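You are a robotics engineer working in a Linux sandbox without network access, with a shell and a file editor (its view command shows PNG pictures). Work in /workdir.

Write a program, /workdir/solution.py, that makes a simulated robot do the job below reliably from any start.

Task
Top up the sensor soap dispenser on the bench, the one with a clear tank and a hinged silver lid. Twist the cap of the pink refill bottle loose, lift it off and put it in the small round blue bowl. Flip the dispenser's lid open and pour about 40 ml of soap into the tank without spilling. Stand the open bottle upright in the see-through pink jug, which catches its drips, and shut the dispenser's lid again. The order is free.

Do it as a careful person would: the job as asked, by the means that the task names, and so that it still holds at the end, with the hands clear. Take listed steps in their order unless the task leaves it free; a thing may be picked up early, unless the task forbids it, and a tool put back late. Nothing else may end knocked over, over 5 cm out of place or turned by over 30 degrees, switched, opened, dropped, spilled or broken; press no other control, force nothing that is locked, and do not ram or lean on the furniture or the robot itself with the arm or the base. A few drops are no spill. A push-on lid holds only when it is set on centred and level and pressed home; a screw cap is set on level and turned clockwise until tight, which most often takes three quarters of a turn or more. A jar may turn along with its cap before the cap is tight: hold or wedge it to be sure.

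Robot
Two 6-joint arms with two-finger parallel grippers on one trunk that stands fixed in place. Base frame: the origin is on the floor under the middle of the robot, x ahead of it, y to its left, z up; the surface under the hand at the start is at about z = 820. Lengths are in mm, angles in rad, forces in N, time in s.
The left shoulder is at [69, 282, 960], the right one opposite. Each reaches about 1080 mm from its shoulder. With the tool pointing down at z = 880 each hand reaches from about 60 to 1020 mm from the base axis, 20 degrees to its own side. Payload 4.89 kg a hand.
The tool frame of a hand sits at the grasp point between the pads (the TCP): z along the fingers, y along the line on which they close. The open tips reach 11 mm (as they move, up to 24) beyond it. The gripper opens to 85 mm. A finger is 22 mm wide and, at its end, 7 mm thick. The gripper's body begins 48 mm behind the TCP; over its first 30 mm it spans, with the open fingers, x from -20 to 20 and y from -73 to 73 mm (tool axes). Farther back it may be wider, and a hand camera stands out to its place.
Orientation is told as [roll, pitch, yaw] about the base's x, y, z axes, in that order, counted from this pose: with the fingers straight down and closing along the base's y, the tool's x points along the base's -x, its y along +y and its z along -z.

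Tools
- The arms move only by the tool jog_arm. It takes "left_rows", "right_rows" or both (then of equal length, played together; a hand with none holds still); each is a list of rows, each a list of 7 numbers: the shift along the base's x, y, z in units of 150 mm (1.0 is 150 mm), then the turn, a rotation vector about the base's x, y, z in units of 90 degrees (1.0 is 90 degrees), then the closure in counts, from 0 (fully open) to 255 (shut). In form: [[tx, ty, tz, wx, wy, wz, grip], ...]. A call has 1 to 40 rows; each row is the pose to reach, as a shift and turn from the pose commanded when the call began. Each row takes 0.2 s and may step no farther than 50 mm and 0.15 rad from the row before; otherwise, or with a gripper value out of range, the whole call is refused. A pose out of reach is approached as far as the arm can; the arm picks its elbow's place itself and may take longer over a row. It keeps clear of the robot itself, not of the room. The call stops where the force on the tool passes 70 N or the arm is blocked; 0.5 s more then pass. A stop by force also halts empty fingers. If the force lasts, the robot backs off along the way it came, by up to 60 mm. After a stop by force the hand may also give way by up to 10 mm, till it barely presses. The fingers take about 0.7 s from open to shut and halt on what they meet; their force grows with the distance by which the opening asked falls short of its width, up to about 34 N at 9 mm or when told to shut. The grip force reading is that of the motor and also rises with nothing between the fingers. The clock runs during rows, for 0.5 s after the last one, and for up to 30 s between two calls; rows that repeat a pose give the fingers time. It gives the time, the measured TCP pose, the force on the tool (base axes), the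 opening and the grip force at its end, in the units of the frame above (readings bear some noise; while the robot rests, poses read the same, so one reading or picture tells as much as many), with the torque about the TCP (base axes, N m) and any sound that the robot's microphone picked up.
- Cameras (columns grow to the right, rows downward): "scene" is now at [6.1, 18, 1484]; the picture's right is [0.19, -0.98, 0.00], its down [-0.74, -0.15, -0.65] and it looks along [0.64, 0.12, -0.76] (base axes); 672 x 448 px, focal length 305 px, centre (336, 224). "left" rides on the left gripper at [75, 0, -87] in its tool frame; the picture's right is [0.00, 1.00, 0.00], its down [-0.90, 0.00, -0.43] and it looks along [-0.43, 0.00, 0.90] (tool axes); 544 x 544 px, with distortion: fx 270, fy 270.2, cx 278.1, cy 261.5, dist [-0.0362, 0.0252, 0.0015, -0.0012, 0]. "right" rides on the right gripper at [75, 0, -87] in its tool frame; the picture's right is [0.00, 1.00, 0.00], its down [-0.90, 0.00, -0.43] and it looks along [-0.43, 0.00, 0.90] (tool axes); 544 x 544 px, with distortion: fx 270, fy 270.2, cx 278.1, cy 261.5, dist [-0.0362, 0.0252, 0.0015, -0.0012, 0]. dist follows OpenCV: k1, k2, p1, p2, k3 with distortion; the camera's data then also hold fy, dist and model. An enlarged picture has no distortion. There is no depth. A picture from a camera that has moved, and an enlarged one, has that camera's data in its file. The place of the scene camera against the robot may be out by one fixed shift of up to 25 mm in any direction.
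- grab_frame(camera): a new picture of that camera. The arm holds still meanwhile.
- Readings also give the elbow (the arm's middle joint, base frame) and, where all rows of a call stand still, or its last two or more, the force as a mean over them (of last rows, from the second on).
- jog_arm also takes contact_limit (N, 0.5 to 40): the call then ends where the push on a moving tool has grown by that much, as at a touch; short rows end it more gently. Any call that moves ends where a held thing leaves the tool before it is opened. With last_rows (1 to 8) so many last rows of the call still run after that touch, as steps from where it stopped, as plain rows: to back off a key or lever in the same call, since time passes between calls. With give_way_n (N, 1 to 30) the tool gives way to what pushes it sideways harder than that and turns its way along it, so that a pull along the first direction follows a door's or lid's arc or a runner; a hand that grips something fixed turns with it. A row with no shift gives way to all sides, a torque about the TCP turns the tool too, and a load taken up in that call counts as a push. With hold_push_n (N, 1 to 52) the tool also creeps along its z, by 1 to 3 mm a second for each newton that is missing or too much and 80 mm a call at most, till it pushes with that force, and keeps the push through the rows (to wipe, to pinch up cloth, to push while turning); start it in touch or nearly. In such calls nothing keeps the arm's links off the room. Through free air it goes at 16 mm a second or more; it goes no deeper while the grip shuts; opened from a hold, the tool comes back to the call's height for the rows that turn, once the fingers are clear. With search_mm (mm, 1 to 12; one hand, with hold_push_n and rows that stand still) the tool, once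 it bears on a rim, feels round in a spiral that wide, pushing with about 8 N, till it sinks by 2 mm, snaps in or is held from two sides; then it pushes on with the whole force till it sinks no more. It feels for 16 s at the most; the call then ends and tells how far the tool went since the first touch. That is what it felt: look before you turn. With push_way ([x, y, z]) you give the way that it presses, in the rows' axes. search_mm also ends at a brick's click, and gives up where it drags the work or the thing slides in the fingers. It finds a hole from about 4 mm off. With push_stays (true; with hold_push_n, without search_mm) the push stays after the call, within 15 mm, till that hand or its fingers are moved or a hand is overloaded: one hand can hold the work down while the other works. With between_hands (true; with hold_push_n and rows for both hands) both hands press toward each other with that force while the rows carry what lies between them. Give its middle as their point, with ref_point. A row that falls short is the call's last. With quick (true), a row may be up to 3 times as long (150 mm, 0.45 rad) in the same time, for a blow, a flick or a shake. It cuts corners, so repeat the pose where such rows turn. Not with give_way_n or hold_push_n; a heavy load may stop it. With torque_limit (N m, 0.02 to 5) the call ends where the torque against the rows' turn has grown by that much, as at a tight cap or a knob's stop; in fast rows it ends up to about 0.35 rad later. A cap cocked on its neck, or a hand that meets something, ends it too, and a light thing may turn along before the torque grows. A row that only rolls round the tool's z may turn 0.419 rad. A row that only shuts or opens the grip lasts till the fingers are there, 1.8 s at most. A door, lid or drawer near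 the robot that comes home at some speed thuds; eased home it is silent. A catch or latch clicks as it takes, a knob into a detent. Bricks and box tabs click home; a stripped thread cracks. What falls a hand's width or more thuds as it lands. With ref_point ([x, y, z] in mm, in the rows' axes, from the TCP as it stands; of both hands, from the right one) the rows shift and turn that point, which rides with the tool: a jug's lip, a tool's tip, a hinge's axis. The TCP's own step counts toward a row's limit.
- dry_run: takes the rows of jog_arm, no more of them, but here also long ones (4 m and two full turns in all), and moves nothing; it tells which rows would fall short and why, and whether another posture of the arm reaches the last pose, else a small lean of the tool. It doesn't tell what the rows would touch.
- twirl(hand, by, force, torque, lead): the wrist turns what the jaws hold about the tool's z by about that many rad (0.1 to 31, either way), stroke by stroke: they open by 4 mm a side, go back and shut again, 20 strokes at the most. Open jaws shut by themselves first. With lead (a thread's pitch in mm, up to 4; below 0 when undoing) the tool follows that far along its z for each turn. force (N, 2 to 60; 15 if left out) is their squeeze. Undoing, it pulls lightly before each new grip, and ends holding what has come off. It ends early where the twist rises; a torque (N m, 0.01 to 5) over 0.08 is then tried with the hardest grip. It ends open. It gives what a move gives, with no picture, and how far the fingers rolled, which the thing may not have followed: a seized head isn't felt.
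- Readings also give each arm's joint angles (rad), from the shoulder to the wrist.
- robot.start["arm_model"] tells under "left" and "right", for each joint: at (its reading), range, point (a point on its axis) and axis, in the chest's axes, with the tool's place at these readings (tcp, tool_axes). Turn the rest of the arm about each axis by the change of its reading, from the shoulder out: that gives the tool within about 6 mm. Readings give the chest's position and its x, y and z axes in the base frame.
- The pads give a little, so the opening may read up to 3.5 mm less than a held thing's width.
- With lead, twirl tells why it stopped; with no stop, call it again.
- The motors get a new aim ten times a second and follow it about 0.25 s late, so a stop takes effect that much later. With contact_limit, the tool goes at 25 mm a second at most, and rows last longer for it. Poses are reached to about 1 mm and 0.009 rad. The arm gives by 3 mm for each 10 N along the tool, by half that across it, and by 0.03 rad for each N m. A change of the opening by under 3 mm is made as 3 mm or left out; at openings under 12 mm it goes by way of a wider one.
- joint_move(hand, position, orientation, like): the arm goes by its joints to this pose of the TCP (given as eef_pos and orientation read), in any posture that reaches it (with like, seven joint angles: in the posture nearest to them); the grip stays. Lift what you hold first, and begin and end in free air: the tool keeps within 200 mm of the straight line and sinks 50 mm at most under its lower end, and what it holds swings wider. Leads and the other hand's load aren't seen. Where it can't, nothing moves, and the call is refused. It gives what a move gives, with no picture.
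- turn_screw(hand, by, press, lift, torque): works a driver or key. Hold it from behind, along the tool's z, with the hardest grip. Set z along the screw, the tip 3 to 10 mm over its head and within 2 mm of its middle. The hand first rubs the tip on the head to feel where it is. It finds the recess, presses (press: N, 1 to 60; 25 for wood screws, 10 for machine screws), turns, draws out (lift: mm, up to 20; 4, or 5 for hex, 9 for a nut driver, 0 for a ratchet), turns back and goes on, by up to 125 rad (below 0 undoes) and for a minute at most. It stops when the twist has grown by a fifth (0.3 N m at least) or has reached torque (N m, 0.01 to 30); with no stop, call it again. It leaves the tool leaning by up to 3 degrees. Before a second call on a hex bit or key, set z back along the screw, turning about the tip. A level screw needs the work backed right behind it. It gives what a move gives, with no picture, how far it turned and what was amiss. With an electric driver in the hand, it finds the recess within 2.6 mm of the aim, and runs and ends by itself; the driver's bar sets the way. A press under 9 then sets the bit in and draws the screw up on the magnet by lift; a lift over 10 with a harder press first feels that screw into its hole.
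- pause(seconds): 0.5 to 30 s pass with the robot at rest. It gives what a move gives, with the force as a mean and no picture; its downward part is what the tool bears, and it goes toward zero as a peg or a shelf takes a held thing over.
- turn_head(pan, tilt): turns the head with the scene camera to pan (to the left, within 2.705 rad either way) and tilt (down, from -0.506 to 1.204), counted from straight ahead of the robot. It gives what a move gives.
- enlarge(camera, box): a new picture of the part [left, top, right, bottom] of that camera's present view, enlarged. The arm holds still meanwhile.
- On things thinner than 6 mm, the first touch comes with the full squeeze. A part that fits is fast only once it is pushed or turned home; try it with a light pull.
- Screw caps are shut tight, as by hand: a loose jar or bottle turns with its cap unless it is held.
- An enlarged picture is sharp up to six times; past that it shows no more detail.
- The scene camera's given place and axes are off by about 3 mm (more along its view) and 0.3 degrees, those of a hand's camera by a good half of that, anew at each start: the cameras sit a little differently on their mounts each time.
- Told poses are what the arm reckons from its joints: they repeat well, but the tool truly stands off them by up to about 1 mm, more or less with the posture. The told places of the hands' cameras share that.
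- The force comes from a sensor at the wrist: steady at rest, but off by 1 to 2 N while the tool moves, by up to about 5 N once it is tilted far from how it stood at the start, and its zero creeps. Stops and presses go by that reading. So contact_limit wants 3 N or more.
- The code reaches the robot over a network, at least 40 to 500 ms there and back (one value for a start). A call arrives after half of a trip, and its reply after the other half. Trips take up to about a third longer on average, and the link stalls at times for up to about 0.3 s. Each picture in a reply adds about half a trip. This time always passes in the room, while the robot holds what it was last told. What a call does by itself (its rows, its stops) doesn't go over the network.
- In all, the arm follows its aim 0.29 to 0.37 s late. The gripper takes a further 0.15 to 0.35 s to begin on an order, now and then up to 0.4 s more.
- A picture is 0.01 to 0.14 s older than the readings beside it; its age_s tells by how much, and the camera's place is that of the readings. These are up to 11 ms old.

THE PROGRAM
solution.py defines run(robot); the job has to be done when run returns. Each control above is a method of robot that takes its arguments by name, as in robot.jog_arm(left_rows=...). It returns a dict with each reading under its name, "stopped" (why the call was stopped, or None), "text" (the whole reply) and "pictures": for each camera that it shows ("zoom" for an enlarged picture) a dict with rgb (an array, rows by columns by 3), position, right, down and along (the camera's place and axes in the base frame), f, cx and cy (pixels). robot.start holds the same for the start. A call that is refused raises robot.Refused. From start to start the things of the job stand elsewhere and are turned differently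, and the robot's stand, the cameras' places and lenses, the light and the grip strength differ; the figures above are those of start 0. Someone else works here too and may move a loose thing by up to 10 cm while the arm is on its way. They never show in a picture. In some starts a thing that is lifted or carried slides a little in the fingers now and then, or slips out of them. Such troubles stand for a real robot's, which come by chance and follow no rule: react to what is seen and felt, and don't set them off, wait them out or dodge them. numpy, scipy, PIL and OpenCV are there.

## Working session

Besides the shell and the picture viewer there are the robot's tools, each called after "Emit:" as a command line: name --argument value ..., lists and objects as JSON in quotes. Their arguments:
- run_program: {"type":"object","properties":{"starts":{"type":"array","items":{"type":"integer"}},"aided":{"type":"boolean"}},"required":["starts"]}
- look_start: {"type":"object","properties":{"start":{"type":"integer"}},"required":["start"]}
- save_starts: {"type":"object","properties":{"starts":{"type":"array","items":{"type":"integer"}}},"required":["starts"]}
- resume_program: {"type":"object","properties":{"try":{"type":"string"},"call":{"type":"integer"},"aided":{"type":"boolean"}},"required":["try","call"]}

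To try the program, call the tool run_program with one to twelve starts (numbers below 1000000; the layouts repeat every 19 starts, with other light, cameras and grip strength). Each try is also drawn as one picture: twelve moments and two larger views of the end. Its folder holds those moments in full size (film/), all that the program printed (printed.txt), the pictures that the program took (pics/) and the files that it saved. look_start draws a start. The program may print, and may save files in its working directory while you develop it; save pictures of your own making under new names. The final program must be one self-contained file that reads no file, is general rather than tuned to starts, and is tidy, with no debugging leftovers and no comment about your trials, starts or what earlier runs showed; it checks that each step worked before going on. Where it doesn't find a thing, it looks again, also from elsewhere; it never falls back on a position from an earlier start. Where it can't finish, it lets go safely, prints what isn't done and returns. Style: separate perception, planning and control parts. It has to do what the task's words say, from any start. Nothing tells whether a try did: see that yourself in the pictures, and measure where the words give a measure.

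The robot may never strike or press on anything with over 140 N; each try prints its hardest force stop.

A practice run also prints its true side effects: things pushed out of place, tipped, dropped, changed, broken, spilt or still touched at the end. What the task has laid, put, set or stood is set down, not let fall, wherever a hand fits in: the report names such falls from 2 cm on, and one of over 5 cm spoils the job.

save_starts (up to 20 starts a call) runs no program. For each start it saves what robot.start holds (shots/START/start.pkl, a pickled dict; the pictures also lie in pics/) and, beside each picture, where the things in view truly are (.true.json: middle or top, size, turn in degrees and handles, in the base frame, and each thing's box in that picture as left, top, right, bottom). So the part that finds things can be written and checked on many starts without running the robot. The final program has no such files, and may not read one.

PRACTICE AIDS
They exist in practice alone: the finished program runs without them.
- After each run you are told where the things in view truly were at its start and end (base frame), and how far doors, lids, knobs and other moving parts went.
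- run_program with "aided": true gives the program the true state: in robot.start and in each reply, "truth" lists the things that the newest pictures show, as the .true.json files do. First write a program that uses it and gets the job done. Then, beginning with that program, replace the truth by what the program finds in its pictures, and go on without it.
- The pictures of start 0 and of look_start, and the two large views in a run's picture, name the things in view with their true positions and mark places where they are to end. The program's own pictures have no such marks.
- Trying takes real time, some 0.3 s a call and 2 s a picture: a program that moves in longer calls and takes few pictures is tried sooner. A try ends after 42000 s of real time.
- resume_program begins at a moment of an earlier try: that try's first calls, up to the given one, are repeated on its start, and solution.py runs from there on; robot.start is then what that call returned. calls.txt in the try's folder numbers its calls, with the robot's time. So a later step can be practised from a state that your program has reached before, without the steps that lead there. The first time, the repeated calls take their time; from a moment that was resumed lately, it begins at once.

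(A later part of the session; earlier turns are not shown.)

```bash
cd /workdir/dev && cat p3_control.py; cat dbg.py; cat show.sh; cat sub.py
```

```text
# ======================================================================
# CONTROL
# ======================================================================

class Body:
    """The robot's controls, in frames and mm."""
    BRISK, GENTLE = (45.0, 0.11), (28.0, 0.07)      # longest shift and turn of a row

    def __init__(self, robot):
        self.robot, self.readings = robot, robot.start
        self.asked = dict.fromkeys(SIDE, FULL_OPENING)
        self.mount_errors = {}

    def call(self, control, **arguments):
        try:
            reply = getattr(self.robot, control)(**arguments)
        except self.robot.Refused as refusal:
            raise Trouble(f"{control} was refused: {refusal}") from refusal
        if "left_eef_pos" in reply:
            self.readings = reply
        return reply

    def tool(self, hand):
        turned = Rotation.from_euler("xyz", self.readings[f"{hand}_orientation"]).as_matrix()
        return Frame(np.array(self.readings[f"{hand}_eef_pos"], float), turned @ POINTING_DOWN)

    def opening(self, hand):
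        return self.readings[f"{hand}_opening"]

    def view(self, camera):
        picture = self.call("grab_frame", camera=camera)["pictures"][camera]
        if camera in SIDE and self.mount_errors.get(camera) is None and self.opening(camera) > FULL_OPENING - 0.6:
            self.mount_errors[camera] = mount_error(View(picture))
        return View(picture, self.mount_errors.get(camera))

    def close_view(self, camera, wide, place, radius):
        """An enlarged picture of what lies about a place in a wide view."""
        centre, half = wide.project(place)[0], radius * wide.scale(place)
        size = np.array(wide.colour.shape[1::-1])
        centre = np.clip(centre, half, size - half)
        box = [int(edge) for edge in (*(centre - half), *(centre + half))]
        picture = self.call("enlarge", camera=camera, box=box)["pictures"]["zoom"]
        return View(picture, self.mount_errors.get(camera), wide.tint)

    def follow(self, hand, tools, **limits):
        """Plays the poses, one a row. Gives the reason if the move was stopped."""
        closure = round(255 * (1 - self.asked[hand] / FULL_OPENING))
        while tools:
            now, rows = self.tool(hand), []
            for tool in tools[:40]:
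                rotation = turn_vector(tool.R @ now.R.T)
                if rows and np.linalg.norm(rotation) > 2.0:
                    break
                rows.append([*((tool.p - now.p) / 150).tolist(), *(rotation / deg(90)).tolist(), closure])
            stopped = self.call("jog_arm", **{f"{hand}_rows": rows}, **limits)["stopped"]
            if stopped:
                return stopped
            tools = tools[len(rows):]
        return None

    def glide(self, hand, route, pace=BRISK):
        legs = zip([self.tool(hand)] + route, route)
        stopped = self.follow(hand, [tool for a, b in legs for tool in between(hand, a, b, *pace, eased=True)])
        if stopped or np.linalg.norm(self.tool(hand).p - route[-1].p) > 6:
            raise Trouble(f"the {hand} hand did not get where it should: {stopped or 'it fell short'}")

    def feel(self, hand, goal, force=4.0, step=4.0):
        """Goes slowly toward the goal. Tells whether the hand met something."""
        return bool(self.follow(hand, between(hand, self.tool(hand), goal, step, 0.05), contact_limit=force))

    def grip(self, hand, opening):
        """Asks for an opening, and gives the one that the fingers come to."""
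        self.asked[hand] = opening
        self.follow(hand, [self.tool(hand)] * 3)
        return self.opening(hand)


@dataclass(frozen=True)
class Load:
    """What a hand holds: its name, its frame in the tool's, and its width between the fingers."""
    name: str
    held: Frame
    width: float


class Job:
    """The steps of the job. Each one checks its result and raises Trouble if it has none."""
    SURE = {"bottle": 0.4, "bowl": 0.4, "jug": 0.3, "dispenser": 0.35}
    LOOKOUTS = ((0.0, (0, 0, 0)), (0.3, (60, -130, -30)), (-0.3, (60, 130, -30)))
    MOVED_AT_MOST = 130.0

    def __init__(self, robot):
        self.body, self.room = Body(robot), Room({})
        self.loads = dict.fromkeys(SIDE)
        self.poured = 0.0

    # --- moving and looking

    def shape(self, hand):
        balls, load = hand_balls(self.body.opening(hand)), self.loads[hand]
        return np.vstack([balls, carried(BOTTLE_BALLS, load.held)]) if load and load.name == "bottle" else balls

    def room_for(self, hand):
        other = "left" if hand == "right" else "right"
        return replace(self.room, other_arm=swept(other, [self.body.tool(other)], self.shape(other))[0])

    def travel(self, hand, goal):
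        route = plan_route(self.room_for(hand), hand, self.body.tool(hand), goal, self.shape(hand))
        self.body.glide(hand, route, Body.GENTLE if self.loads[hand] else Body.BRISK)
        self.check_load(hand)

    def check_load(self, hand):
        load = self.loads[hand]
        if load and self.body.opening(hand) < load.width - 8:
            self.loads[hand] = None
            raise Trouble(f"the {load.name} slipped out of the {hand} hand")

    def note(self, name, frame):
        self.room = replace(self.room, things={**self.room.things, name: frame})

    def model(self, name):
        return MODELS["open dispenser" if name == "dispenser" and self.room.lid > deg(60) else name]

    def survey(self, names, lookout=0, ruled_out=()):
        """Looks over the whole bench with the head and the free hands."""
        pan, shift = self.LOOKOUTS[lookout % len(self.LOOKOUTS)]
        free = [hand for hand in SIDE if not self.loads[hand]]
        for hand in free:
            self.travel(hand, parked(hand, shift))
        self.body.call("turn_head", pan=pan, tilt=0.9)
        views = [self.body.view(camera) for camera in ["scene"] + free]
        for name in names:
            found = candidates(views, self.model(name), (280, 800), (-700, 700), 5.0, 3 + len(ruled_out))
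            self.note(name, next(frame for _, frame in found
                                 if all(np.linalg.norm(frame.p - place) > 20 for place in ruled_out)))

    def find(self, name, hand, vantage):
        """Looks at a thing from vantage(its frame), and again from there if it stands elsewhere."""
        misses, ruled_out = 0, []
        for _ in range(7):
            expected = self.room.things[name]
            self.travel(hand, vantage(expected))
            score, frame = pinpoint(self.body.view(hand), self.model(name), expected.p, self.MOVED_AT_MOST)
            if score < self.SURE[name]:
                ruled_out = ruled_out[-1:] + [expected.p]
                self.survey([name], misses, ruled_out)
                misses += 1
                continue
            self.note(name, frame)
            if np.linalg.norm(frame.p - expected.p) < 20 and abs(wrap(frame.yaw - expected.yaw)) < deg(15):
                return frame
        raise Trouble(f"the {name} is not to be found")

    def above(self, hand, name, height, leans=(0.0,), rise=0.0):
        """A vantage straight above a thing."""
        return lambda frame: plan_from_above(self.room_for(hand).without(name), hand, frame.at(UP * height),
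                                             self.shape(hand), leans, rise)

    def withdraw(self, hand, distance):
        self.body.glide(hand, [backed_off(self.body.tool(hand), distance)])

    # --- the lid

    def open_lid(self):
        def paths(dispenser, azimuth):
            return tab_path(dispenser, azimuth, 0.0, LID_REGRIP) + tab_path(dispenser, azimuth, LID_REGRIP, LID_WIDE)

        def vantage(dispenser):
            return dispenser * Frame(np.array([20.0, 0.0, 290.0]), tool_axes(plan_lid_side(self.room, paths)))

        dispenser = self.find("dispenser", "right", vantage)
        azimuth = plan_lid_side(self.room, paths)
        self.body.asked["right"] = TAB_OPENING
        for start, end in ((0.0, LID_REGRIP), (LID_REGRIP, LID_WIDE)):
            path = tab_path(dispenser, azimuth, start, end)
            self.body.glide("right", [backed_off(path[0], 30)])
            if self.body.feel("right", path[0]):
                raise Trouble("the fingers met something short of the lid's tab")
            if self.body.grip("right", TAB_PINCH) < TAB_WIDTH - 2.5:
                raise Trouble("the fingers missed the lid's tab")
            if self.body.follow("right", path) or self.body.opening("right") < TAB_WIDTH - 2.5:
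                raise Trouble("the lid did not follow the fingers")
            self.body.grip("right", TAB_OPENING)
            self.withdraw("right", 30)
        self.room = replace(self.room, lid=LID_OPEN)
        self.body.asked["right"] = FULL_OPENING
        self.body.glide("right", [raised(self.body.tool("right"), 30)])
        self.travel("right", raised(vantage(dispenser), 50))
        if soap_in_sight(self.body.view("right"), dispenser) < 0.1:
            raise Trouble("the lid is not open")
        self.travel("right", parked("right"))

    def shut_lid(self):
        def paths(dispenser, azimuth):
            return shutting_path(dispenser, azimuth, deg(118), deg(10))

        def vantage(dispenser):
            return dispenser * Frame(np.array([0.0, 0.0, 340.0]), tool_axes(plan_lid_side(self.room, paths)))

        dispenser = self.find("dispenser", "right", vantage)
        path = paths(dispenser, plan_lid_side(self.room, paths))
        self.body.asked["right"] = 0.0
        self.body.glide("right", [raised(path[0], 70), path[0]])
        self.body.follow("right", path)
        met = self.body.feel("right", raised(path[-1], -22), 8.0, 2.0)
        height = self.body.tool("right").p[2] - FINGERTIP - BENCH
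        self.withdraw("right", 40)
        self.room = replace(self.room, lid=0.0)
        self.body.asked["right"] = FULL_OPENING
        self.travel("right", raised(vantage(dispenser), -50))
        if not met or abs(height - LID_H) > 4 or soap_in_sight(self.body.view("right"), dispenser) > 0.1:
            raise Trouble("the lid is not shut")

    # --- the bottle and its cap

    def take_from_above(self, tool, name, frame, width):
        """The left hand comes down to the pose and shuts on a thing of this width."""
        self.body.glide("left", [backed_off(tool, 35)])
        if self.body.feel("left", tool, 5.0):
            raise Trouble(f"the left hand met something on its way down to the {name}")
        if abs(self.body.grip("left", 0.0) - width) > 3.5:
            raise Trouble(f"the left hand has no grip on the {name}")
        self.loads["left"] = Load(name, tool.inverse() * frame, width)

    def fetch_bottle(self):
        def grip(bottle):
            return plan_from_above(self.room_for("left").without("bottle"), "left", bottle.at(UP * CAP_GRIP_H),
                                   hand_balls(TOP_OPENING), np.radians([0, 15, 30, 40]))

        self.body.asked["left"] = TOP_OPENING
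        bottle = self.find("bottle", "left", lambda frame: raised(grip(frame), HOVER))
        self.take_from_above(grip(bottle), "bottle", bottle, 2 * CAP_R)
        self.room = self.room.without("bottle")
        self.body.glide("left", [raised(self.body.tool("left"), 45)], Body.GENTLE)
        self.check_load("left")

    def pass_to_right(self):
        left_grip = self.loads["left"].held.inverse()
        azimuth = math.atan2(left_grip.R[1, 1], left_grip.R[0, 1]) - deg(90)
        left_grip = Frame.upright(0, 0, 0, TOP_AZIMUTH - azimuth) * left_grip
        bottle = plan_handover(self.room, left_grip)
        self.travel("left", bottle * left_grip)
        tool = bottle * BODY_GRIP
        self.body.asked["right"] = FULL_OPENING
        self.travel("right", backed_off(tool, BODY_APPROACH))
        self.body.view("right")
        self.body.glide("right", [backed_off(tool, 55)])
        if self.body.feel("right", tool):
            raise Trouble("the right hand met something on its way to the bottle")
        if abs(self.body.grip("right", 0.0) - 2 * BOTTLE_R) > 4:
            raise Trouble("the right hand has no grip on the bottle")
        self.loads = {"left": None, "right": Load("bottle", BODY_GRIP.inverse(), 2 * BOTTLE_R)}
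        self.body.grip("left", TOP_OPENING)
        self.withdraw("left", 60)

    def bottle_in_hand(self):
        return self.body.tool("right") * self.loads["right"].held

    def take_top(self, outline, height, name, width):
        """The left hand finds the top of the bottle that the right one holds, and grips it."""
        bottle = self.bottle_in_hand()
        grip = top_grip(UP * height, TOP_AZIMUTH)
        self.body.asked["left"] = TOP_OPENING
        self.travel("left", backed_off(bottle * grip, 70))
        self.body.view("right")
        bottle, score = fit_outline(self.body.view("left"), outline, bottle, (8, 8, 0, 0, 0, 0), 9.0)
        if score < 0.5:
            raise Trouble("the bottle's top is not where it should be")
        self.take_from_above(bottle * grip, name, bottle, width)

    def undo_cap(self):
        self.take_top(cap_outline, TWIST_GRIP_H, "cap", 2 * CAP_R)
        reply = self.body.call("twirl", hand="left", by=-12, force=30, torque=2, lead=-3)
        if "come off" not in (reply["stopped"] or ""):
            raise Trouble("the cap does not come off")
        self.body.glide("left", [backed_off(self.body.tool("left"), 60)], Body.GENTLE)
        self.check_load("left")

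    def lay_cap_in_bowl(self):
        self.travel("right", WAITING * self.loads["right"].held.inverse())
        bowl = self.find("bowl", "left", self.above("left", "bowl", 170))
        tool = self.above("left", "bowl", 170)(bowl)
        floor = raised(tool, BENCH + BOWL_FLOOR_H + TWIST_GRIP_H + 12 - CAP_FOOT_H - tool.p[2])
        self.body.glide("left", [raised(floor, 50)], Body.GENTLE)
        met = self.body.feel("left", raised(floor, -5), 3.0, 3.0)
        if not met or self.body.tool("left").p[2] > floor.p[2] + 15:
            raise Trouble("the cap did not come down on the bowl's floor")
        self.loads["left"] = None
        self.body.grip("left", 2 * CAP_R + 4.5)
        self.body.glide("left", [raised(floor, 45), raised(floor, 150)])
        if not cap_in_bowl(self.body.view("left"), bowl):
            raise Trouble("the cap is not in the bowl")

    def pass_to_left(self):
        self.travel("left", parked("left"))
        bottle = plan_handover(self.room, top_grip(UP * CAP_GRIP_H, TOP_AZIMUTH))
        self.travel("right", bottle * self.loads["right"].held.inverse())
        self.take_top(mouth_outline, CAP_GRIP_H, "bottle", 2 * NECK_R)
        self.loads["right"] = None
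        self.body.grip("right", FULL_OPENING)
        self.withdraw("right", BODY_APPROACH)
        self.check_load("left")
        self.travel("right", parked("right"))

    def stand_bottle_in_jug(self):
        vantage = self.above("left", "jug", JUG_H + CAP_GRIP_H + 35)
        jug = self.find("jug", "left", vantage)
        tool = vantage(jug)
        foot_place = (tool * self.loads["left"].held).p
        floor = tool.shifted(jug.at(UP * JUG_FLOOR_H) - foot_place)
        self.body.glide("left", [raised(floor, JUG_H + 20), raised(floor, 25)], Body.GENTLE)
        met = self.body.feel("left", raised(floor, -12), 3.0, 2.0)
        if not met:
            raise Trouble("the bottle did not come down on the jug's floor")
        self.loads["left"] = None
        self.body.grip("left", TOP_OPENING)
        self.body.glide("left", [raised(self.body.tool("left"), 110)])
        standing = Frame.upright(*jug.p[:2], BENCH + JUG_FLOOR_H)
        standing, score = fit_outline(self.body.view("left"), mouth_outline, standing, (10, 10, 0, 0, 0, 0), 10.0)
        if score < 0.5:
            raise Trouble("the bottle does not stand in the jug")
        self.note("bottle", standing)
        self.travel("left", parked("left"))

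    # --- pouring

    def pour(self):
        load = self.loads["right"]
        grip = load.held.inverse()

        def vantage(_):
            pour = plan_pour(self.room, load.held)
            tools = [pour.bottle(tilt) * grip for tilt in pour.tilts]
            tools += [raised(tools[0], HOVER), self.body.tool("right")]
            return plan_gauge_view(replace(self.room, other_arm=swept("right", tools, self.shape("right"))[0]))

        self.body.asked["left"] = FULL_OPENING
        dispenser = self.find("dispenser", "left", vantage)
        pour = plan_pour(self.room, load.held)
        wide = self.body.view("left")

        def volume():
            view = self.body.close_view("left", wide, dispenser.at(UP * 80), 85)
            return soap_level(view, dispenser) * math.pi * TANK_BORE_R ** 2 / 1000

        empty = volume()
        self.travel("right", raised(pour.bottle(CARRY_TILT) * grip, HOVER))
        self.body.glide("right", [pour.bottle(CARRY_TILT) * grip, pour.bottle(deg(42)) * grip], Body.GENTLE)
        tilt = deg(50)
        while self.poured < DOSE_ML - 2 and tilt < STEEPEST_TILT:
            dwell = 2 if self.poured < DOSE_ML - 15 else 1
            tilts = [tilt - deg(4), tilt - deg(1)] + [tilt] * dwell + [tilt - deg(8)]
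            self.body.follow("right", [pour.bottle(t, tilt - deg(8)) * grip for t in tilts])
            self.body.call("pause", seconds=0.5)
            self.check_load("right")
            before, self.poured = self.poured, volume() - empty
            if self.poured - before < 2:
                tilt += deg(2.5 if self.poured < 2 else 1)
        back = np.linspace(tilt - deg(10), CARRY_TILT, 20)
        self.body.follow("right", [pour.bottle(t) * grip for t in back])
        self.poured = volume() - empty
        self.body.glide("right", [raised(self.body.tool("right"), HOVER)], Body.GENTLE)
        self.travel("right", WAITING * grip)
        if self.poured < 0.8 * DOSE_ML:
            raise Trouble(f"only {self.poured:.0f} ml came out")


def run(robot):
    job = Job(robot)
    try:
        job.survey(["dispenser", "bottle", "bowl", "jug"])
        for step in (job.open_lid, job.fetch_bottle, job.pass_to_right, job.undo_cap, job.lay_cap_in_bowl,
                     job.pour, job.pass_to_left, job.stand_bottle_in_jug, job.shut_lid):
            step()
        job.travel("right", parked("right"))
        print(f"Done: {job.poured:.0f} ml poured.")
    except Trouble as trouble:
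        print("Not done:", trouble)

# ---- development log (not part of the final program)
import pickle as _pk, functools as _ft
_L = open('log.txt', 'w'); _T = {}; _B = [None]; _N = [0]
def _log(*a): print(f"[{_N[0]} t{_B[0].readings['time_s']:.0f}]" if _B[0] else '', *a, file=_L, flush=True)
def _r(v, n=1): return np.round(np.asarray(v, float), n).tolist()
_NAMES = {'soap refill bottle': 'bottle', 'soap refill bottle cap': 'cap', 'soap bowl': 'bowl', 'sensor soap dispenser': 'disp', 'sensor soap dispenser lid': 'lid', 'sensor soap dispenser switch': 'switch'}
_TRUTH = {}
_call = Body.call
def _call2(self, control, **kw):
    _B[0] = self
    rep = _call(self, control, **kw); _N[0] += 1
    if rep.get('stopped'): _log('STOP', control, rep['stopped'][:110])
    for line in rep.get('text', '').split('\n'):
        if any(w in line for w in ('sound', 'thud', 'click', 'heard')): _log('SOUND', line[:150])
    if rep.get('truth') and rep.get('pictures'):
        _TRUTH[_N[0]] = (rep['truth'], {h: (self.tool(h).p, self.tool(h).R, self.opening(h)) for h in SIDE}); _pk.dump(_TRUTH, open('truth.pkl', 'wb'))
        for t in rep['truth']:
            n = _NAMES.get(t['name'], 'jug' if t['name'] == 'pink mug' else None); t = dict(t); t.setdefault('centre', t.get('top'))
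            if n:
                old = _T.get(n); _T[n] = t
                if old and n in ('bowl', 'jug', 'disp') and np.linalg.norm(np.subtract(old['centre'], t['centre'])[:2]) > 3: _log('MOVED', n, old['centre'], t['centre'])
    return rep
Body.call = _call2
def _true(name):
    if name == 'dispenser' and all(k in _T for k in ('lid', 'disp')):
        piv, d = np.array(_T['lid']['pivot'][:2]), np.array(_T['disp']['centre'][:2]); u = unit(d - piv)
        return piv + 40 * u, math.atan2(u[1], u[0])
    if name == 'jug' and name in _T: return np.array(_T[name].get('top', _T[name]['centre'])[:2]), 0
    if name in _T: return np.array(_T[name]['centre'][:2]), 0
def _err(name, f):
    t = _true(name)
    return '' if t is None else f'err {_r(f.p[:2] - t[0])}' + (f' yaw {math.degrees(wrap(f.yaw - t[1])):.1f}' if name == 'dispenser' else '')
_pin = pinpoint
def pinpoint(view, model, near, radius):
    s, f = _pin(view, model, near, radius); key = [k for k, m in MODELS.items() if m is model][0]
    _log('pinpoint', key, f'score {s:.2f}', _r(f.p[:2]), _err(key.replace('open ', ''), f)); return s, f
_cand = candidates
def candidates(views, model, xr, yr, step, count=3):
    c = _cand(views, model, xr, yr, step, count)
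    if step > 4:
        key = [k for k, m in MODELS.items() if m is model][0]; _log('survey', key, f'{c[0][0]:.2f}/{c[1][0]:.2f}', _r(c[0][1].p[:2]), _err(key.replace('open ', ''), c[0][1]))
    return c
def _wrapf(name, fmt):
    f = globals()[name]
    def g(*a, **k):
        r = f(*a, **k); _log(name, fmt(r)); return r
    globals()[name] = g
_wrapf('soap_in_sight', lambda r: f"{r:.2f} true {_T.get('lid', {}).get('now')}")
_wrapf('soap_level', lambda r: f"{r:.1f} tilt {math.degrees((_B[0].tool('right') * BODY_GRIP.inverse()).tilt):.1f}" + _inhand())
_wrapf('cap_in_bowl', str)
_wrapf('mount_error', lambda r: r and _r(r.p))
_wrapf('plan_handover', lambda r: f'{_r(r.p, 0)} {math.degrees(r.yaw):.0f}')
_fit = fit_outline
def fit_outline(view, outline, frame, *a):
    f, s = _fit(view, outline, frame, *a)
    if __import__('sys')._getframe(1).f_code.co_name != 'pinpoint': _log('fit', outline.__name__, f'{s:.2f}', _r(frame.local(f.p)), _r(np.degrees(turn_vector(frame.R.T @ f.R))), _inhand())
    return f, s
def _inhand():
    return f" inhand {_r((_B[0].tool('right') * BODY_GRIP.inverse()).local(_T['bottle']['centre']))} {_T['bottle'].get('tilt')}" if 'bottle' in _T else ''
def _wrapm(cls, name, fmt=None):
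    f = getattr(cls, name)
    def g(self, *a, **k):
        if fmt is None: _log('==', name)
        try: r = f(self, *a, **k)
        except Trouble as e: _log('TROUBLE in', name, e); raise
        if fmt: _log(name, fmt(self, r, *a))
        return r
    setattr(cls, name, g)
for _n in ('open_lid', 'fetch_bottle', 'pass_to_right', 'undo_cap', 'lay_cap_in_bowl', 'pour', 'pass_to_left', 'stand_bottle_in_jug', 'shut_lid'):
    if hasattr(Job, _n): _wrapm(Job, _n)
_wrapm(Body, 'grip', lambda s, r, h, o: f"{h} {o:.0f} -> {r} F {s.readings[h + '_contact_force']}")
_wrapm(Body, 'feel', lambda s, r, h, g, *a: f"{h} met {r} at {_r(s.tool(h).p)} short {np.linalg.norm(s.tool(h).p - g.p):.1f}")
#!/bin/bash
# compact view of the logs of the newest run call; $1: extra pattern to drop
cd /workdir; n=$(ls runs | tail -1 | cut -d_ -f1); [ -n "$2" ] && n=$2
for d in runs/${n}_*; do echo "## $d"; grep -Ev "survey|mount|gripper_outline|grip (right|left) [1-9]|met False|== |STOP jog_arm stopped in row .*force on the tool changed|STOP twirl it has come off${1:+|$1}" $d/log.txt | cut -c1-140 | awk '/soap_level/{printf "%s/%s ", $6,$4; next} {print}'; done
def sub(p,*pairs):
    s=open(p).read()
    for a,b in pairs:
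        assert s.count(a)==1,(p,a,s.count(a)); s=s.replace(a,b)
    open(p,'w').write(s)
```

```bash
cd /workdir/dev && for f in lib.py ov.py t_gauge.py t_held.py t_plan.py t_survey.py shots.py mont.py; do echo "### $f"; cat $f; done; ls ../runs; ls ../runs/016*/ | head -30
```

```text
### lib.py
import sys,time; sys.path.insert(0,'/workdir/dev')
exec(''.join(open(f'/workdir/dev/{n}.py').read() for n in ('p0_head','p1_perception','p2_planning')))
### ov.py
from lib import *
from util import load
import pickle,glob,re
def overlay(pic,items,centre,radius,size=700):
    v=View(pic); rgb=pic['rgb']
    if pic.get('dist') is not None:
        rgb=cv2.undistort(rgb,np.array([[v.focal[0],0,v.centre[0]],[0,v.focal[1],v.centre[1]],[0,0,1]]),np.array(pic['dist'],float))
    c=v.project(np.array(centre,float))[0]; h=radius*v.scale(np.array(centre,float)); s=size/(2*h)
    M=np.array([[s,0,size/2-s*c[0]],[0,s,size/2-s*c[1]]]); im=cv2.warpAffine(rgb[:,:,::-1].copy(),M,(size,size),flags=cv2.INTER_CUBIC)
    im=np.clip(im*(190/np.percentile(im,90)),0,255).astype(np.uint8)
    import lib
    for outline,f,col in items:
        _,px,_,_,seen=lib._drawn(v,outline,f.p[None],f.R[None])
        for q in px[seen]: cv2.circle(im,tuple(np.round((M@[*q,1])*8).astype(int).tolist()),10,col,-1,cv2.LINE_AA,3)
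    return im
def truth(run):
    return pickle.load(open(run+'/truth.pkl','rb'))
G,RED,BL=(0,255,0),(0,0,255),(255,0,0)
### t_gauge.py
from ov import *
for run in sys.argv[1:]:
    log=open(run+'/log.txt').read(); m=re.search(r'pinpoint open dispenser score \S+ \[(\S+), (\S+)\]',log)
    if not m: continue
    D=Frame.upright(float(m[1]),float(m[2])); fs=sorted(glob.glob(run+'/pics/*zoom.png'))
    if not fs: continue
    vs=[View(load(f),None,np.zeros(3,np.float32)) for f in fs]; g=Gauge(vs[0],D); r=np.array([g.read(v) for v in vs])
    print(run[-12:],'first',round(TANK_FOOT_H+7+g.first*.1+3.5,1),'minsure',r[:,1].min().round(2),' '.join(f'{x:.1f}' for x in r[:,0] if abs(x)>0.5),'| stand',np.round([support(vs[k],stand_outline,D) for k in (0,-2)],2))
### t_held.py
from ov import *
def true_frame(things): return {t['name']:t for t in things}.get('soap refill bottle')
ims=[]
for run in sys.argv[1:]:
    T=truth(run); lab=None; ks=sorted(k for k in T)
    fs=sorted(glob.glob(run+'/pics/*.png')); fs=[f for f in fs if not f.split('/')[-1].startswith('000')]
    assert len(fs)==len(ks),(len(fs),len(ks))
    for f,k in zip(fs,ks):
        if 'right' not in f: continue
        p=load(f); v=View(p); tool=Frame(*T[k][1]['right'][:2]); op=T[k][1]['right'][2]; t=true_frame(T[k][0]); B=tool*BODY_GRIP.inverse()
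        if op>80 and 30<T[k][1]['left'][2]<36:
            B=backed_off(tool,-BODY_APPROACH)*BODY_GRIP.inverse(); g,s=hanging_bottle(v,B); kind='hang'
            ims.append(overlay(p,[(hanging_outline,g,G)],B.at(UP*70),90,400))
        elif 50<op<57:
            if lab is None: lab=Label(v,B); continue
            t0=time.time(); g,s=lab.locate(v,B); kind=f'label {time.time()-t0:.1f}s'
        else: continue
        rel=B.inverse()*g
        print(run[-11:],f[-13:],kind,f'{s:.2f}','est centre',rel.at(UP*74).round(1),'tilt',np.degrees(turn_vector(rel.R)).round(1),'true',t and B.local(t['centre']).round(1),t and t['tilt'])
from mont import mont
mont(ims[:8],'../v/a.png',4,400)
### t_plan.py
from lib import *
from shots import *
d=lambda a: int(round(math.degrees(a)))
import lib
last=[]
orig=lib.best_of
def spy(options,what):
    r=orig(options,what); last.append([o[0] for o in options if o[2] is r or (isinstance(r,float) and o[2]==r)][0]); return r
lib.best_of=spy
for i in ([int(a) for a in sys.argv[1:]] or range(19)):
    s,T=shot(i); t=time.time()
    th={n:Frame.upright(*T[n]) for n in ('bottle','bowl','jug') if n in T}; th['dispenser']=Frame.upright(*T['dispenser'],BENCH,T['yaw'])
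    room=Room(th); out=f'{i:2d} '
    try:
        a=plan_lid_side(room,lambda D,az: tab_path(D,az,0,LID_REGRIP)+tab_path(D,az,LID_REGRIP,LID_WIDE)); out+=f'lid {d(a)}({last[-1]:.0f}) '
        room=replace(room,lid=LID_OPEN)
        g=plan_from_above(room.without('bottle'),'left',th['bottle'].at(UP*CAP_GRIP_H),hand_balls(TOP_OPENING),(0,deg(15),deg(30),deg(40))); lean=math.acos(-g.R[2,2]); out+=f'fetch yaw {d(wrap(g.yaw+math.pi))} lean {d(lean)}({last[-1]:.0f}) '
        room=room.without('bottle'); lg=top_grip(UP*CAP_GRIP_H,TOP_AZIMUTH,lean)
        H=plan_handover(room,lg); out+=f'H {H.p.astype(int)} {d(H.yaw)}({last[-1]:.0f}) '
        ls=np.vstack([hand_balls(34), carried(BOTTLE_BALLS, lg.inverse())])
        r=plan_route(room,'left',raised(g,45),H*lg,ls); out+=f'r{len(r)}:{max(x.p[2] for x in r):.0f} '
        P=plan_pour(room,BODY_GRIP.inverse()); out+=f'pour {d(P.azimuth)} rel {d(wrap(P.azimuth-T["yaw"]))} {P.heights[[0,2,3,4,5,6]].astype(int)}({last[-1]:.0f}) '
        rs=np.vstack([hand_balls(56), carried(BOTTLE_BALLS, BODY_GRIP.inverse())])
        tools=[P.bottle(x)*BODY_GRIP for x in P.tilts]; tools+=[raised(tools[0],HOVER),WAITING*BODY_GRIP]
        V=plan_gauge_view(replace(room,other_arm=swept('right',tools,rs)[0])); out+=f'view {d(math.atan2(V.R[1,2],V.R[0,2]))}({last[-1]:.0f}) '
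        r=plan_route(replace(room,other_arm=swept('left',[V],hand_balls(85))[0]),'right',WAITING*BODY_GRIP,raised(tools[0],HOVER),rs); out+=f'r{len(r)} '
        a=plan_lid_side(room,lambda D,az: shutting_path(D,az,deg(118),0)); out+=f'shut {d(a)}({last[-1]:.0f}) '
    except Trouble as e: out+='FAIL '+str(e)
    print(out,f'{time.time()-t:.1f}s')
### t_survey.py
import sys,time; sys.path.insert(0,'/workdir/dev')
exec(open('/workdir/dev/p0_head.py').read()+open('/workdir/dev/p1_perception.py').read())
from shots import *
for i in ([int(a) for a in sys.argv[1:]] or ids()):
    s,T=shot(i); t=time.time(); views=[View(p) for p in s['pictures'].values()]; line=f'{i:3d}'
    for n in ('bottle','bowl','jug','dispenser'):
        c=candidates(views,MODELS[n],(280,800),(-700,700),5.0)
        e=np.linalg.norm(c[0][1].p[:2]-T[n]) if n in T else -1
        line+=f' | {n[:4]} {c[0][0]:.2f}/{c[1][0]:.2f} e={e:.0f}'+('!!' if e>12 else '')
        if n=='dispenser': line+=f" yaw {math.degrees(wrap(c[0][1].yaw-T['yaw'])):.0f}"
    print(line,f'{time.time()-t:.1f}s')
### shots.py
import pickle,json,numpy as np,glob,os
def truth_of(things):
    T={t['name']:t for t in things}; out={}
    if 'soap refill bottle' in T: out['bottle']=np.array(T['soap refill bottle']['centre'][:2])
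    if 'soap bowl' in T: out['bowl']=np.array(T['soap bowl']['centre'][:2])
    if 'pink mug' in T: out['jug']=np.array(T['pink mug']['top'][:2]); out['jugyaw']=np.radians(T['pink mug']['yaw'])
    if 'sensor soap dispenser' in T and 'sensor soap dispenser switch' in T and 'sensor soap dispenser lid' in T:
        piv=np.array(T['sensor soap dispenser lid']['pivot'][:2]); sw=np.array(T['sensor soap dispenser switch']['centre'][:2]); d=np.array(T['sensor soap dispenser']['centre'][:2])
        u=(sw-piv)/np.linalg.norm(sw-piv); out['dispenser']=(piv+40*u+sw-80.4*u+d-32.5*u)/3; out['yaw']=np.arctan2(u[1],u[0])
    return out
def shot(i):
    s=pickle.load(open(f'/workdir/shots/{i}/start.pkl','rb')); things=[]
    for c in ['scene','left','right']: things+=json.load(open(f'/workdir/shots/{i}/pics/000_{c}.true.json'))['things']
    return s,truth_of(things)
def ids(): return sorted(int(os.path.basename(p)) for p in glob.glob('/workdir/shots/*'))
### mont.py
import sys,cv2,numpy as np
def mont(files,out,cols=3,h=448):
    ims=[]
    for f in files:
        im=cv2.imread(f) if isinstance(f,str) else f
        s=h/im.shape[0]; im=cv2.resize(im,None,fx=s,fy=s,interpolation=cv2.INTER_AREA if s<1 else cv2.INTER_CUBIC)
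        if isinstance(f,str): cv2.putText(im,f.split('/')[-1][:-4],(5,16),0,0.5,(0,255,0),1)
        ims.append(im)
    rows=[np.hstack(ims[i:i+cols]) for i in range(0,len(ims),cols)]
    W=max(r.shape[1] for r in rows)
    cv2.imwrite(out,np.vstack([np.pad(r,((0,0),(0,W-r.shape[1]),(0,0))) for r in rows]))
if __name__=='__main__':
    mont(sys.argv[4:],sys.argv[1],int(sys.argv[2]),int(sys.argv[3]))
002_start0
003_start0
004_start0
005_start0
006_start0
007_start0
008_start0
009_start0
010_start0
011_start0
012_start1
013_start1
014_start1
014_start4
014_start6
015_start1
015_start2
015_start3
015_start4
016_start2
016_start5
016_start7
016_start8
../runs/016_start2/:
calls.txt
film
film.png
log.txt
pics
printed.txt
solution.py
truth.pkl

../runs/016_start5/:
calls.txt
film
film.png
log.txt
pics
printed.txt
solution.py
truth.pkl

../runs/016_start7/:
calls.txt
film
film.png
log.txt
pics
printed.txt
solution.py
truth.pkl
```

```bash
cd /workdir && cat runs/016*_7/log.txt 2>/dev/null | cut -c1-170 || ls runs
```

```text
(no output)
```

```bash
cd /workdir && cat runs/016_start7/log.txt | cut -c1-170; cat runs/016_start7/printed.txt; cat dev/util.py
```

```text
[5 t7] fit gripper_outline 0.77 [-0.6, 0.2, 0.9] [-0.0, -0.0, 0.0]  inhand [374.7, 142.9, 0.5] 0
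[5 t7] mount_error [0.6, -0.2, -0.9]
[6 t7] fit gripper_outline 0.75 [0.6, 0.2, 0.6] [0.0, 0.0, 0.0]  inhand [374.7, 142.9, 0.5] 0
[6 t7] mount_error [-0.6, -0.2, -0.6]
[6 t7] survey dispenser 1.15/0.72 [405.0, -365.0] err [-0.2, -6.8] yaw -0.2
[6 t7] survey bottle 1.35/0.24 [510.0, -195.0] err [-2.0, -8.0]
[6 t7] survey bowl 2.71/0.28 [375.0, -95.0] err [-3.0, -4.0]
[6 t7] survey jug 1.41/0.27 [425.0, 450.0] err [1.0, 3.0]
[6 t7] == open_lid
[8 t16] pinpoint dispenser score 0.78 [404.5, -356.9] err [-0.7, 1.4] yaw 0.4
[10 t22] feel right met False at [390.6, -302.9, 995.8] short 0.3
[11 t24] grip right 13 -> 20.1 F [-0.4, -0.1, 0.0]
[13 t30] grip right 33 -> 33.1 F [0.5, 0.4, -0.2]
[16 t38] feel right met False at [392.9, -313.3, 1038.4] short 0.3
[17 t41] grip right 13 -> 20.1 F [-0.1, 1.3, -0.4]
[19 t49] grip right 33 -> 33.1 F [0.5, 0.6, 0.0]
[23 t55] soap_in_sight 0.47 true 96.4
[24 t62] == fetch_bottle
[26 t67] pinpoint bottle score 0.93 [511.5, -188.2] err [-0.5, -1.2]
[28 t71] feel left met False at [511.6, -187.5, 975.3] short 0.7
[29 t73] grip left 0 -> 33.4 F [0.1, 0.0, 0.7]
[30 t75] == pass_to_right
[30 t75] plan_handover [510.0, 50.0, 885.0] 25
[35 t89] feel right met False at [510.4, 49.8, 947.0] short 0.4
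[36 t91] grip right 0 -> 54.0 F [0.2, -1.1, 2.4]
[37 t93] grip left 58 -> 58.5 F [-0.2, -0.3, -0.4]
[38 t94] == undo_cap
[41 t96] fit cap_outline 0.88 [-1.5, -1.5, -0.0] [0.0, 0.0, 0.0]  inhand [0.5, -0.0, 73.4] 0
[43 t101] feel left met False at [510.2, 48.2, 1045.0] short 0.4
[44 t103] grip left 0 -> 33.4 F [-0.1, 0.0, 0.4]
[45 t127] STOP twirl it has come off its thread and is still held
[46 t129] == lay_cap_in_bowl
[51 t155] pinpoint bowl score 0.96 [377.1, -91.3] err [-0.9, -0.3]
[53 t163] STOP jog_arm stopped in row 19 (left hand): the force on the tool changed by as much as was asked; the commanded pose now l
[53 t163] feel left met True at [377.2, -91.6, 860.3] short 6.8
[54 t165] grip left 38 -> 38.4 F [0.1, 0.0, 0.1]
[56 t167] cap_in_bowl True
[56 t167] == pour
[58 t173] pinpoint open dispenser score 0.56 [405.7, -364.5] err [0.1, -5.1] yaw -1.6
[60 t173] soap_level 56.7 tilt 0.1 inhand [-2.2, -0.5, 68.5] 4
[65 t188] soap_level 56.8 tilt 42.3 inhand [-1.9, 0.5, 69.2] 38
[68 t192] soap_level 56.7 tilt 44.3 inhand [-1.3, -0.2, 69.6] 40
[71 t196] soap_level 56.7 tilt 47.2 inhand [-1.8, 0.3, 69.3] 43
[74 t200] soap_level 56.7 tilt 49.4 inhand [-1.1, -0.1, 69.1] 45
[77 t203] soap_level 56.7 tilt 52.1 inhand [-1.8, 0.4, 69.6] 48
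[80 t207] soap_level 56.7 tilt 54.4 inhand [-1.9, 0.6, 69.3] 50
[83 t211] soap_level 56.8 tilt 56.9 inhand [-1.9, 0.4, 68.9] 52
[86 t214] soap_level 56.7 tilt 59.5 inhand [-2.0, 0.1, 69.0] 55
[89 t218] soap_level 56.8 tilt 61.9 inhand [-1.8, 0.1, 69.4] 57
[92 t222] soap_level 56.8 tilt 64.6 inhand [-1.6, 0.6, 69.3] 60
[95 t226] soap_level 56.7 tilt 66.9 inhand [-1.8, -0.2, 69.2] 62
[98 t229] soap_level 56.8 tilt 69.4 inhand [-1.7, -0.2, 69.1] 65
[101 t233] soap_level 56.8 tilt 72.2 inhand [-2.5, 0.2, 69.2] 68
[104 t237] soap_level 56.8 tilt 74.3 inhand [-1.3, -0.2, 68.9] 70
[107 t241] soap_level 56.8 tilt 77.3 inhand [1.3, 0.4, 69.0] 72
[110 t244] soap_level 57.1 tilt 79.6 inhand [0.8, 0.3, 69.2] 74
[113 t248] soap_level 58.0 tilt 82.0 inhand [1.2, -0.2, 68.8] 77
[116 t252] soap_level 54.9 tilt 81.7 inhand [1.2, -0.3, 68.9] 76
[119 t256] soap_level 56.7 tilt 84.5 inhand [0.7, -0.0, 68.6] 79
[122 t259] soap_level 58.0 tilt 84.6 inhand [1.3, 0.2, 68.8] 79
[125 t263] soap_level 58.9 tilt 84.3 inhand [1.7, -0.5, 69.1] 79
[128 t267] soap_level 59.8 tilt 84.6 inhand [1.0, 0.2, 69.1] 79
[131 t270] soap_level 60.5 tilt 84.8 inhand [1.4, -0.3, 69.0] 79
[134 t274] soap_level 61.0 tilt 84.2 inhand [1.3, -0.3, 68.7] 79
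[137 t278] soap_level 61.5 tilt 84.9 inhand [1.2, 0.1, 68.4] 79
[140 t281] soap_level 61.8 tilt 84.3 inhand [0.8, -0.1, 69.8] 79
[143 t285] soap_level 62.2 tilt 85.5 inhand [0.8, 0.7, 69.0] 80
[146 t289] soap_level 65.0 tilt 86.4 inhand [3.1, 0.1, 69.9] 85
[149 t292] soap_level 66.0 tilt 86.3 inhand [2.8, 0.1, 69.1] 84
[151 t298] soap_level 66.1 tilt 35.3 inhand [3.3, -0.0, 69.1] 33
[153 t307] == pass_to_left
[154 t314] plan_handover [510.0, 50.0, 885.0] 25
[158 t326] fit mouth_outline 0.83 [-2.0, -0.2, 0.0] [0.0, 0.0, 0.0]  inhand [3.3, -0.5, 68.9] 2
[160 t331] feel left met False at [507.8, 49.8, 1040.8] short 0.5
[161 t333] grip left 0 -> 27.4 F [1.6, 0.8, 0.8]
[162 t335] grip right 85 -> 85.1 F [1.4, -0.6, 2.0]
[164 t342] == stand_bottle_in_jug
[166 t350] pinpoint jug score 0.69 [421.2, 446.8] err [-2.8, -0.2]
[168 t356] STOP jog_arm stopped in row 11 (left hand): the force on the tool changed by as much as was asked; the commanded pose now l
[168 t356] feel left met True at [421.3, 447.0, 987.7] short 20.2
[169 t358] grip left 58 -> 57.8 F [-0.6, 0.1, -0.3]
[171 t360] fit mouth_outline 0.83 [1.2, 0.2, 0.0] [0.0, 0.0, 0.0]  inhand [331.2, 778.9, -79.9] 0
[172 t363] == shut_lid
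[174 t369] pinpoint open dispenser score 0.69 [405.4, -358.8] err [-0.3, 0.6] yaw -0.7
[177 t384] STOP jog_arm stopped in row 9 (right hand): the force on the tool changed by as much as was asked; the commanded pose now l
[177 t384] SOUND heard: thud
[177 t384] feel right met True at [402.2, -346.2, 1001.9] short 11.8
[180 t387] soap_in_sight 0.00 true -0.0
Done: 40 ml poured.
import json,cv2,numpy as np,sys
sys.path.insert(0,'/workdir/dev')
from base0 import project
from mont import mont
def load(path):
    path=path.replace('.png','').replace('.json','')
    d=json.load(open(path+'.json'))
    for k in ('position','right','down','along','dist'):
        if k in d: d[k]=np.array(d[k],float)
    d['rgb']=cv2.imread(path+'.png')[:,:,::-1].copy()
    return d
def plane(pic,o,a,b,ra,rb,s=6,grid=10):
    A,B=np.meshgrid(np.arange(ra[0],ra[1],1/s),np.arange(rb[1],rb[0],-1/s))
    P=np.array(o)+A[...,None]*np.array(a)+B[...,None]*np.array(b)
    u=project(pic,P).astype(np.float32)
    im=cv2.remap(pic['rgb'][:,:,::-1].copy(),u[...,0],u[...,1],cv2.INTER_CUBIC)
    im=np.clip(im*1.4,0,255).astype(np.uint8)
    if grid:
        for x in range(int(np.ceil(ra[0]/grid))*grid,int(ra[1]),grid):
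            X=int((x-ra[0])*s); cv2.putText(im,str(x),(X-8,12),0,0.35,(0,255,0),1)
            for y in range(int(np.ceil(rb[0]/grid))*grid,int(rb[1]),grid):
                cv2.circle(im,(X,int((rb[1]-y)*s)),1,(0,255,0),-1)
        for y in range(int(np.ceil(rb[0]/grid))*grid,int(rb[1]),grid):
            cv2.putText(im,str(y),(0,int((rb[1]-y)*s)+4),0,0.35,(0,255,255),1)
    return im
```

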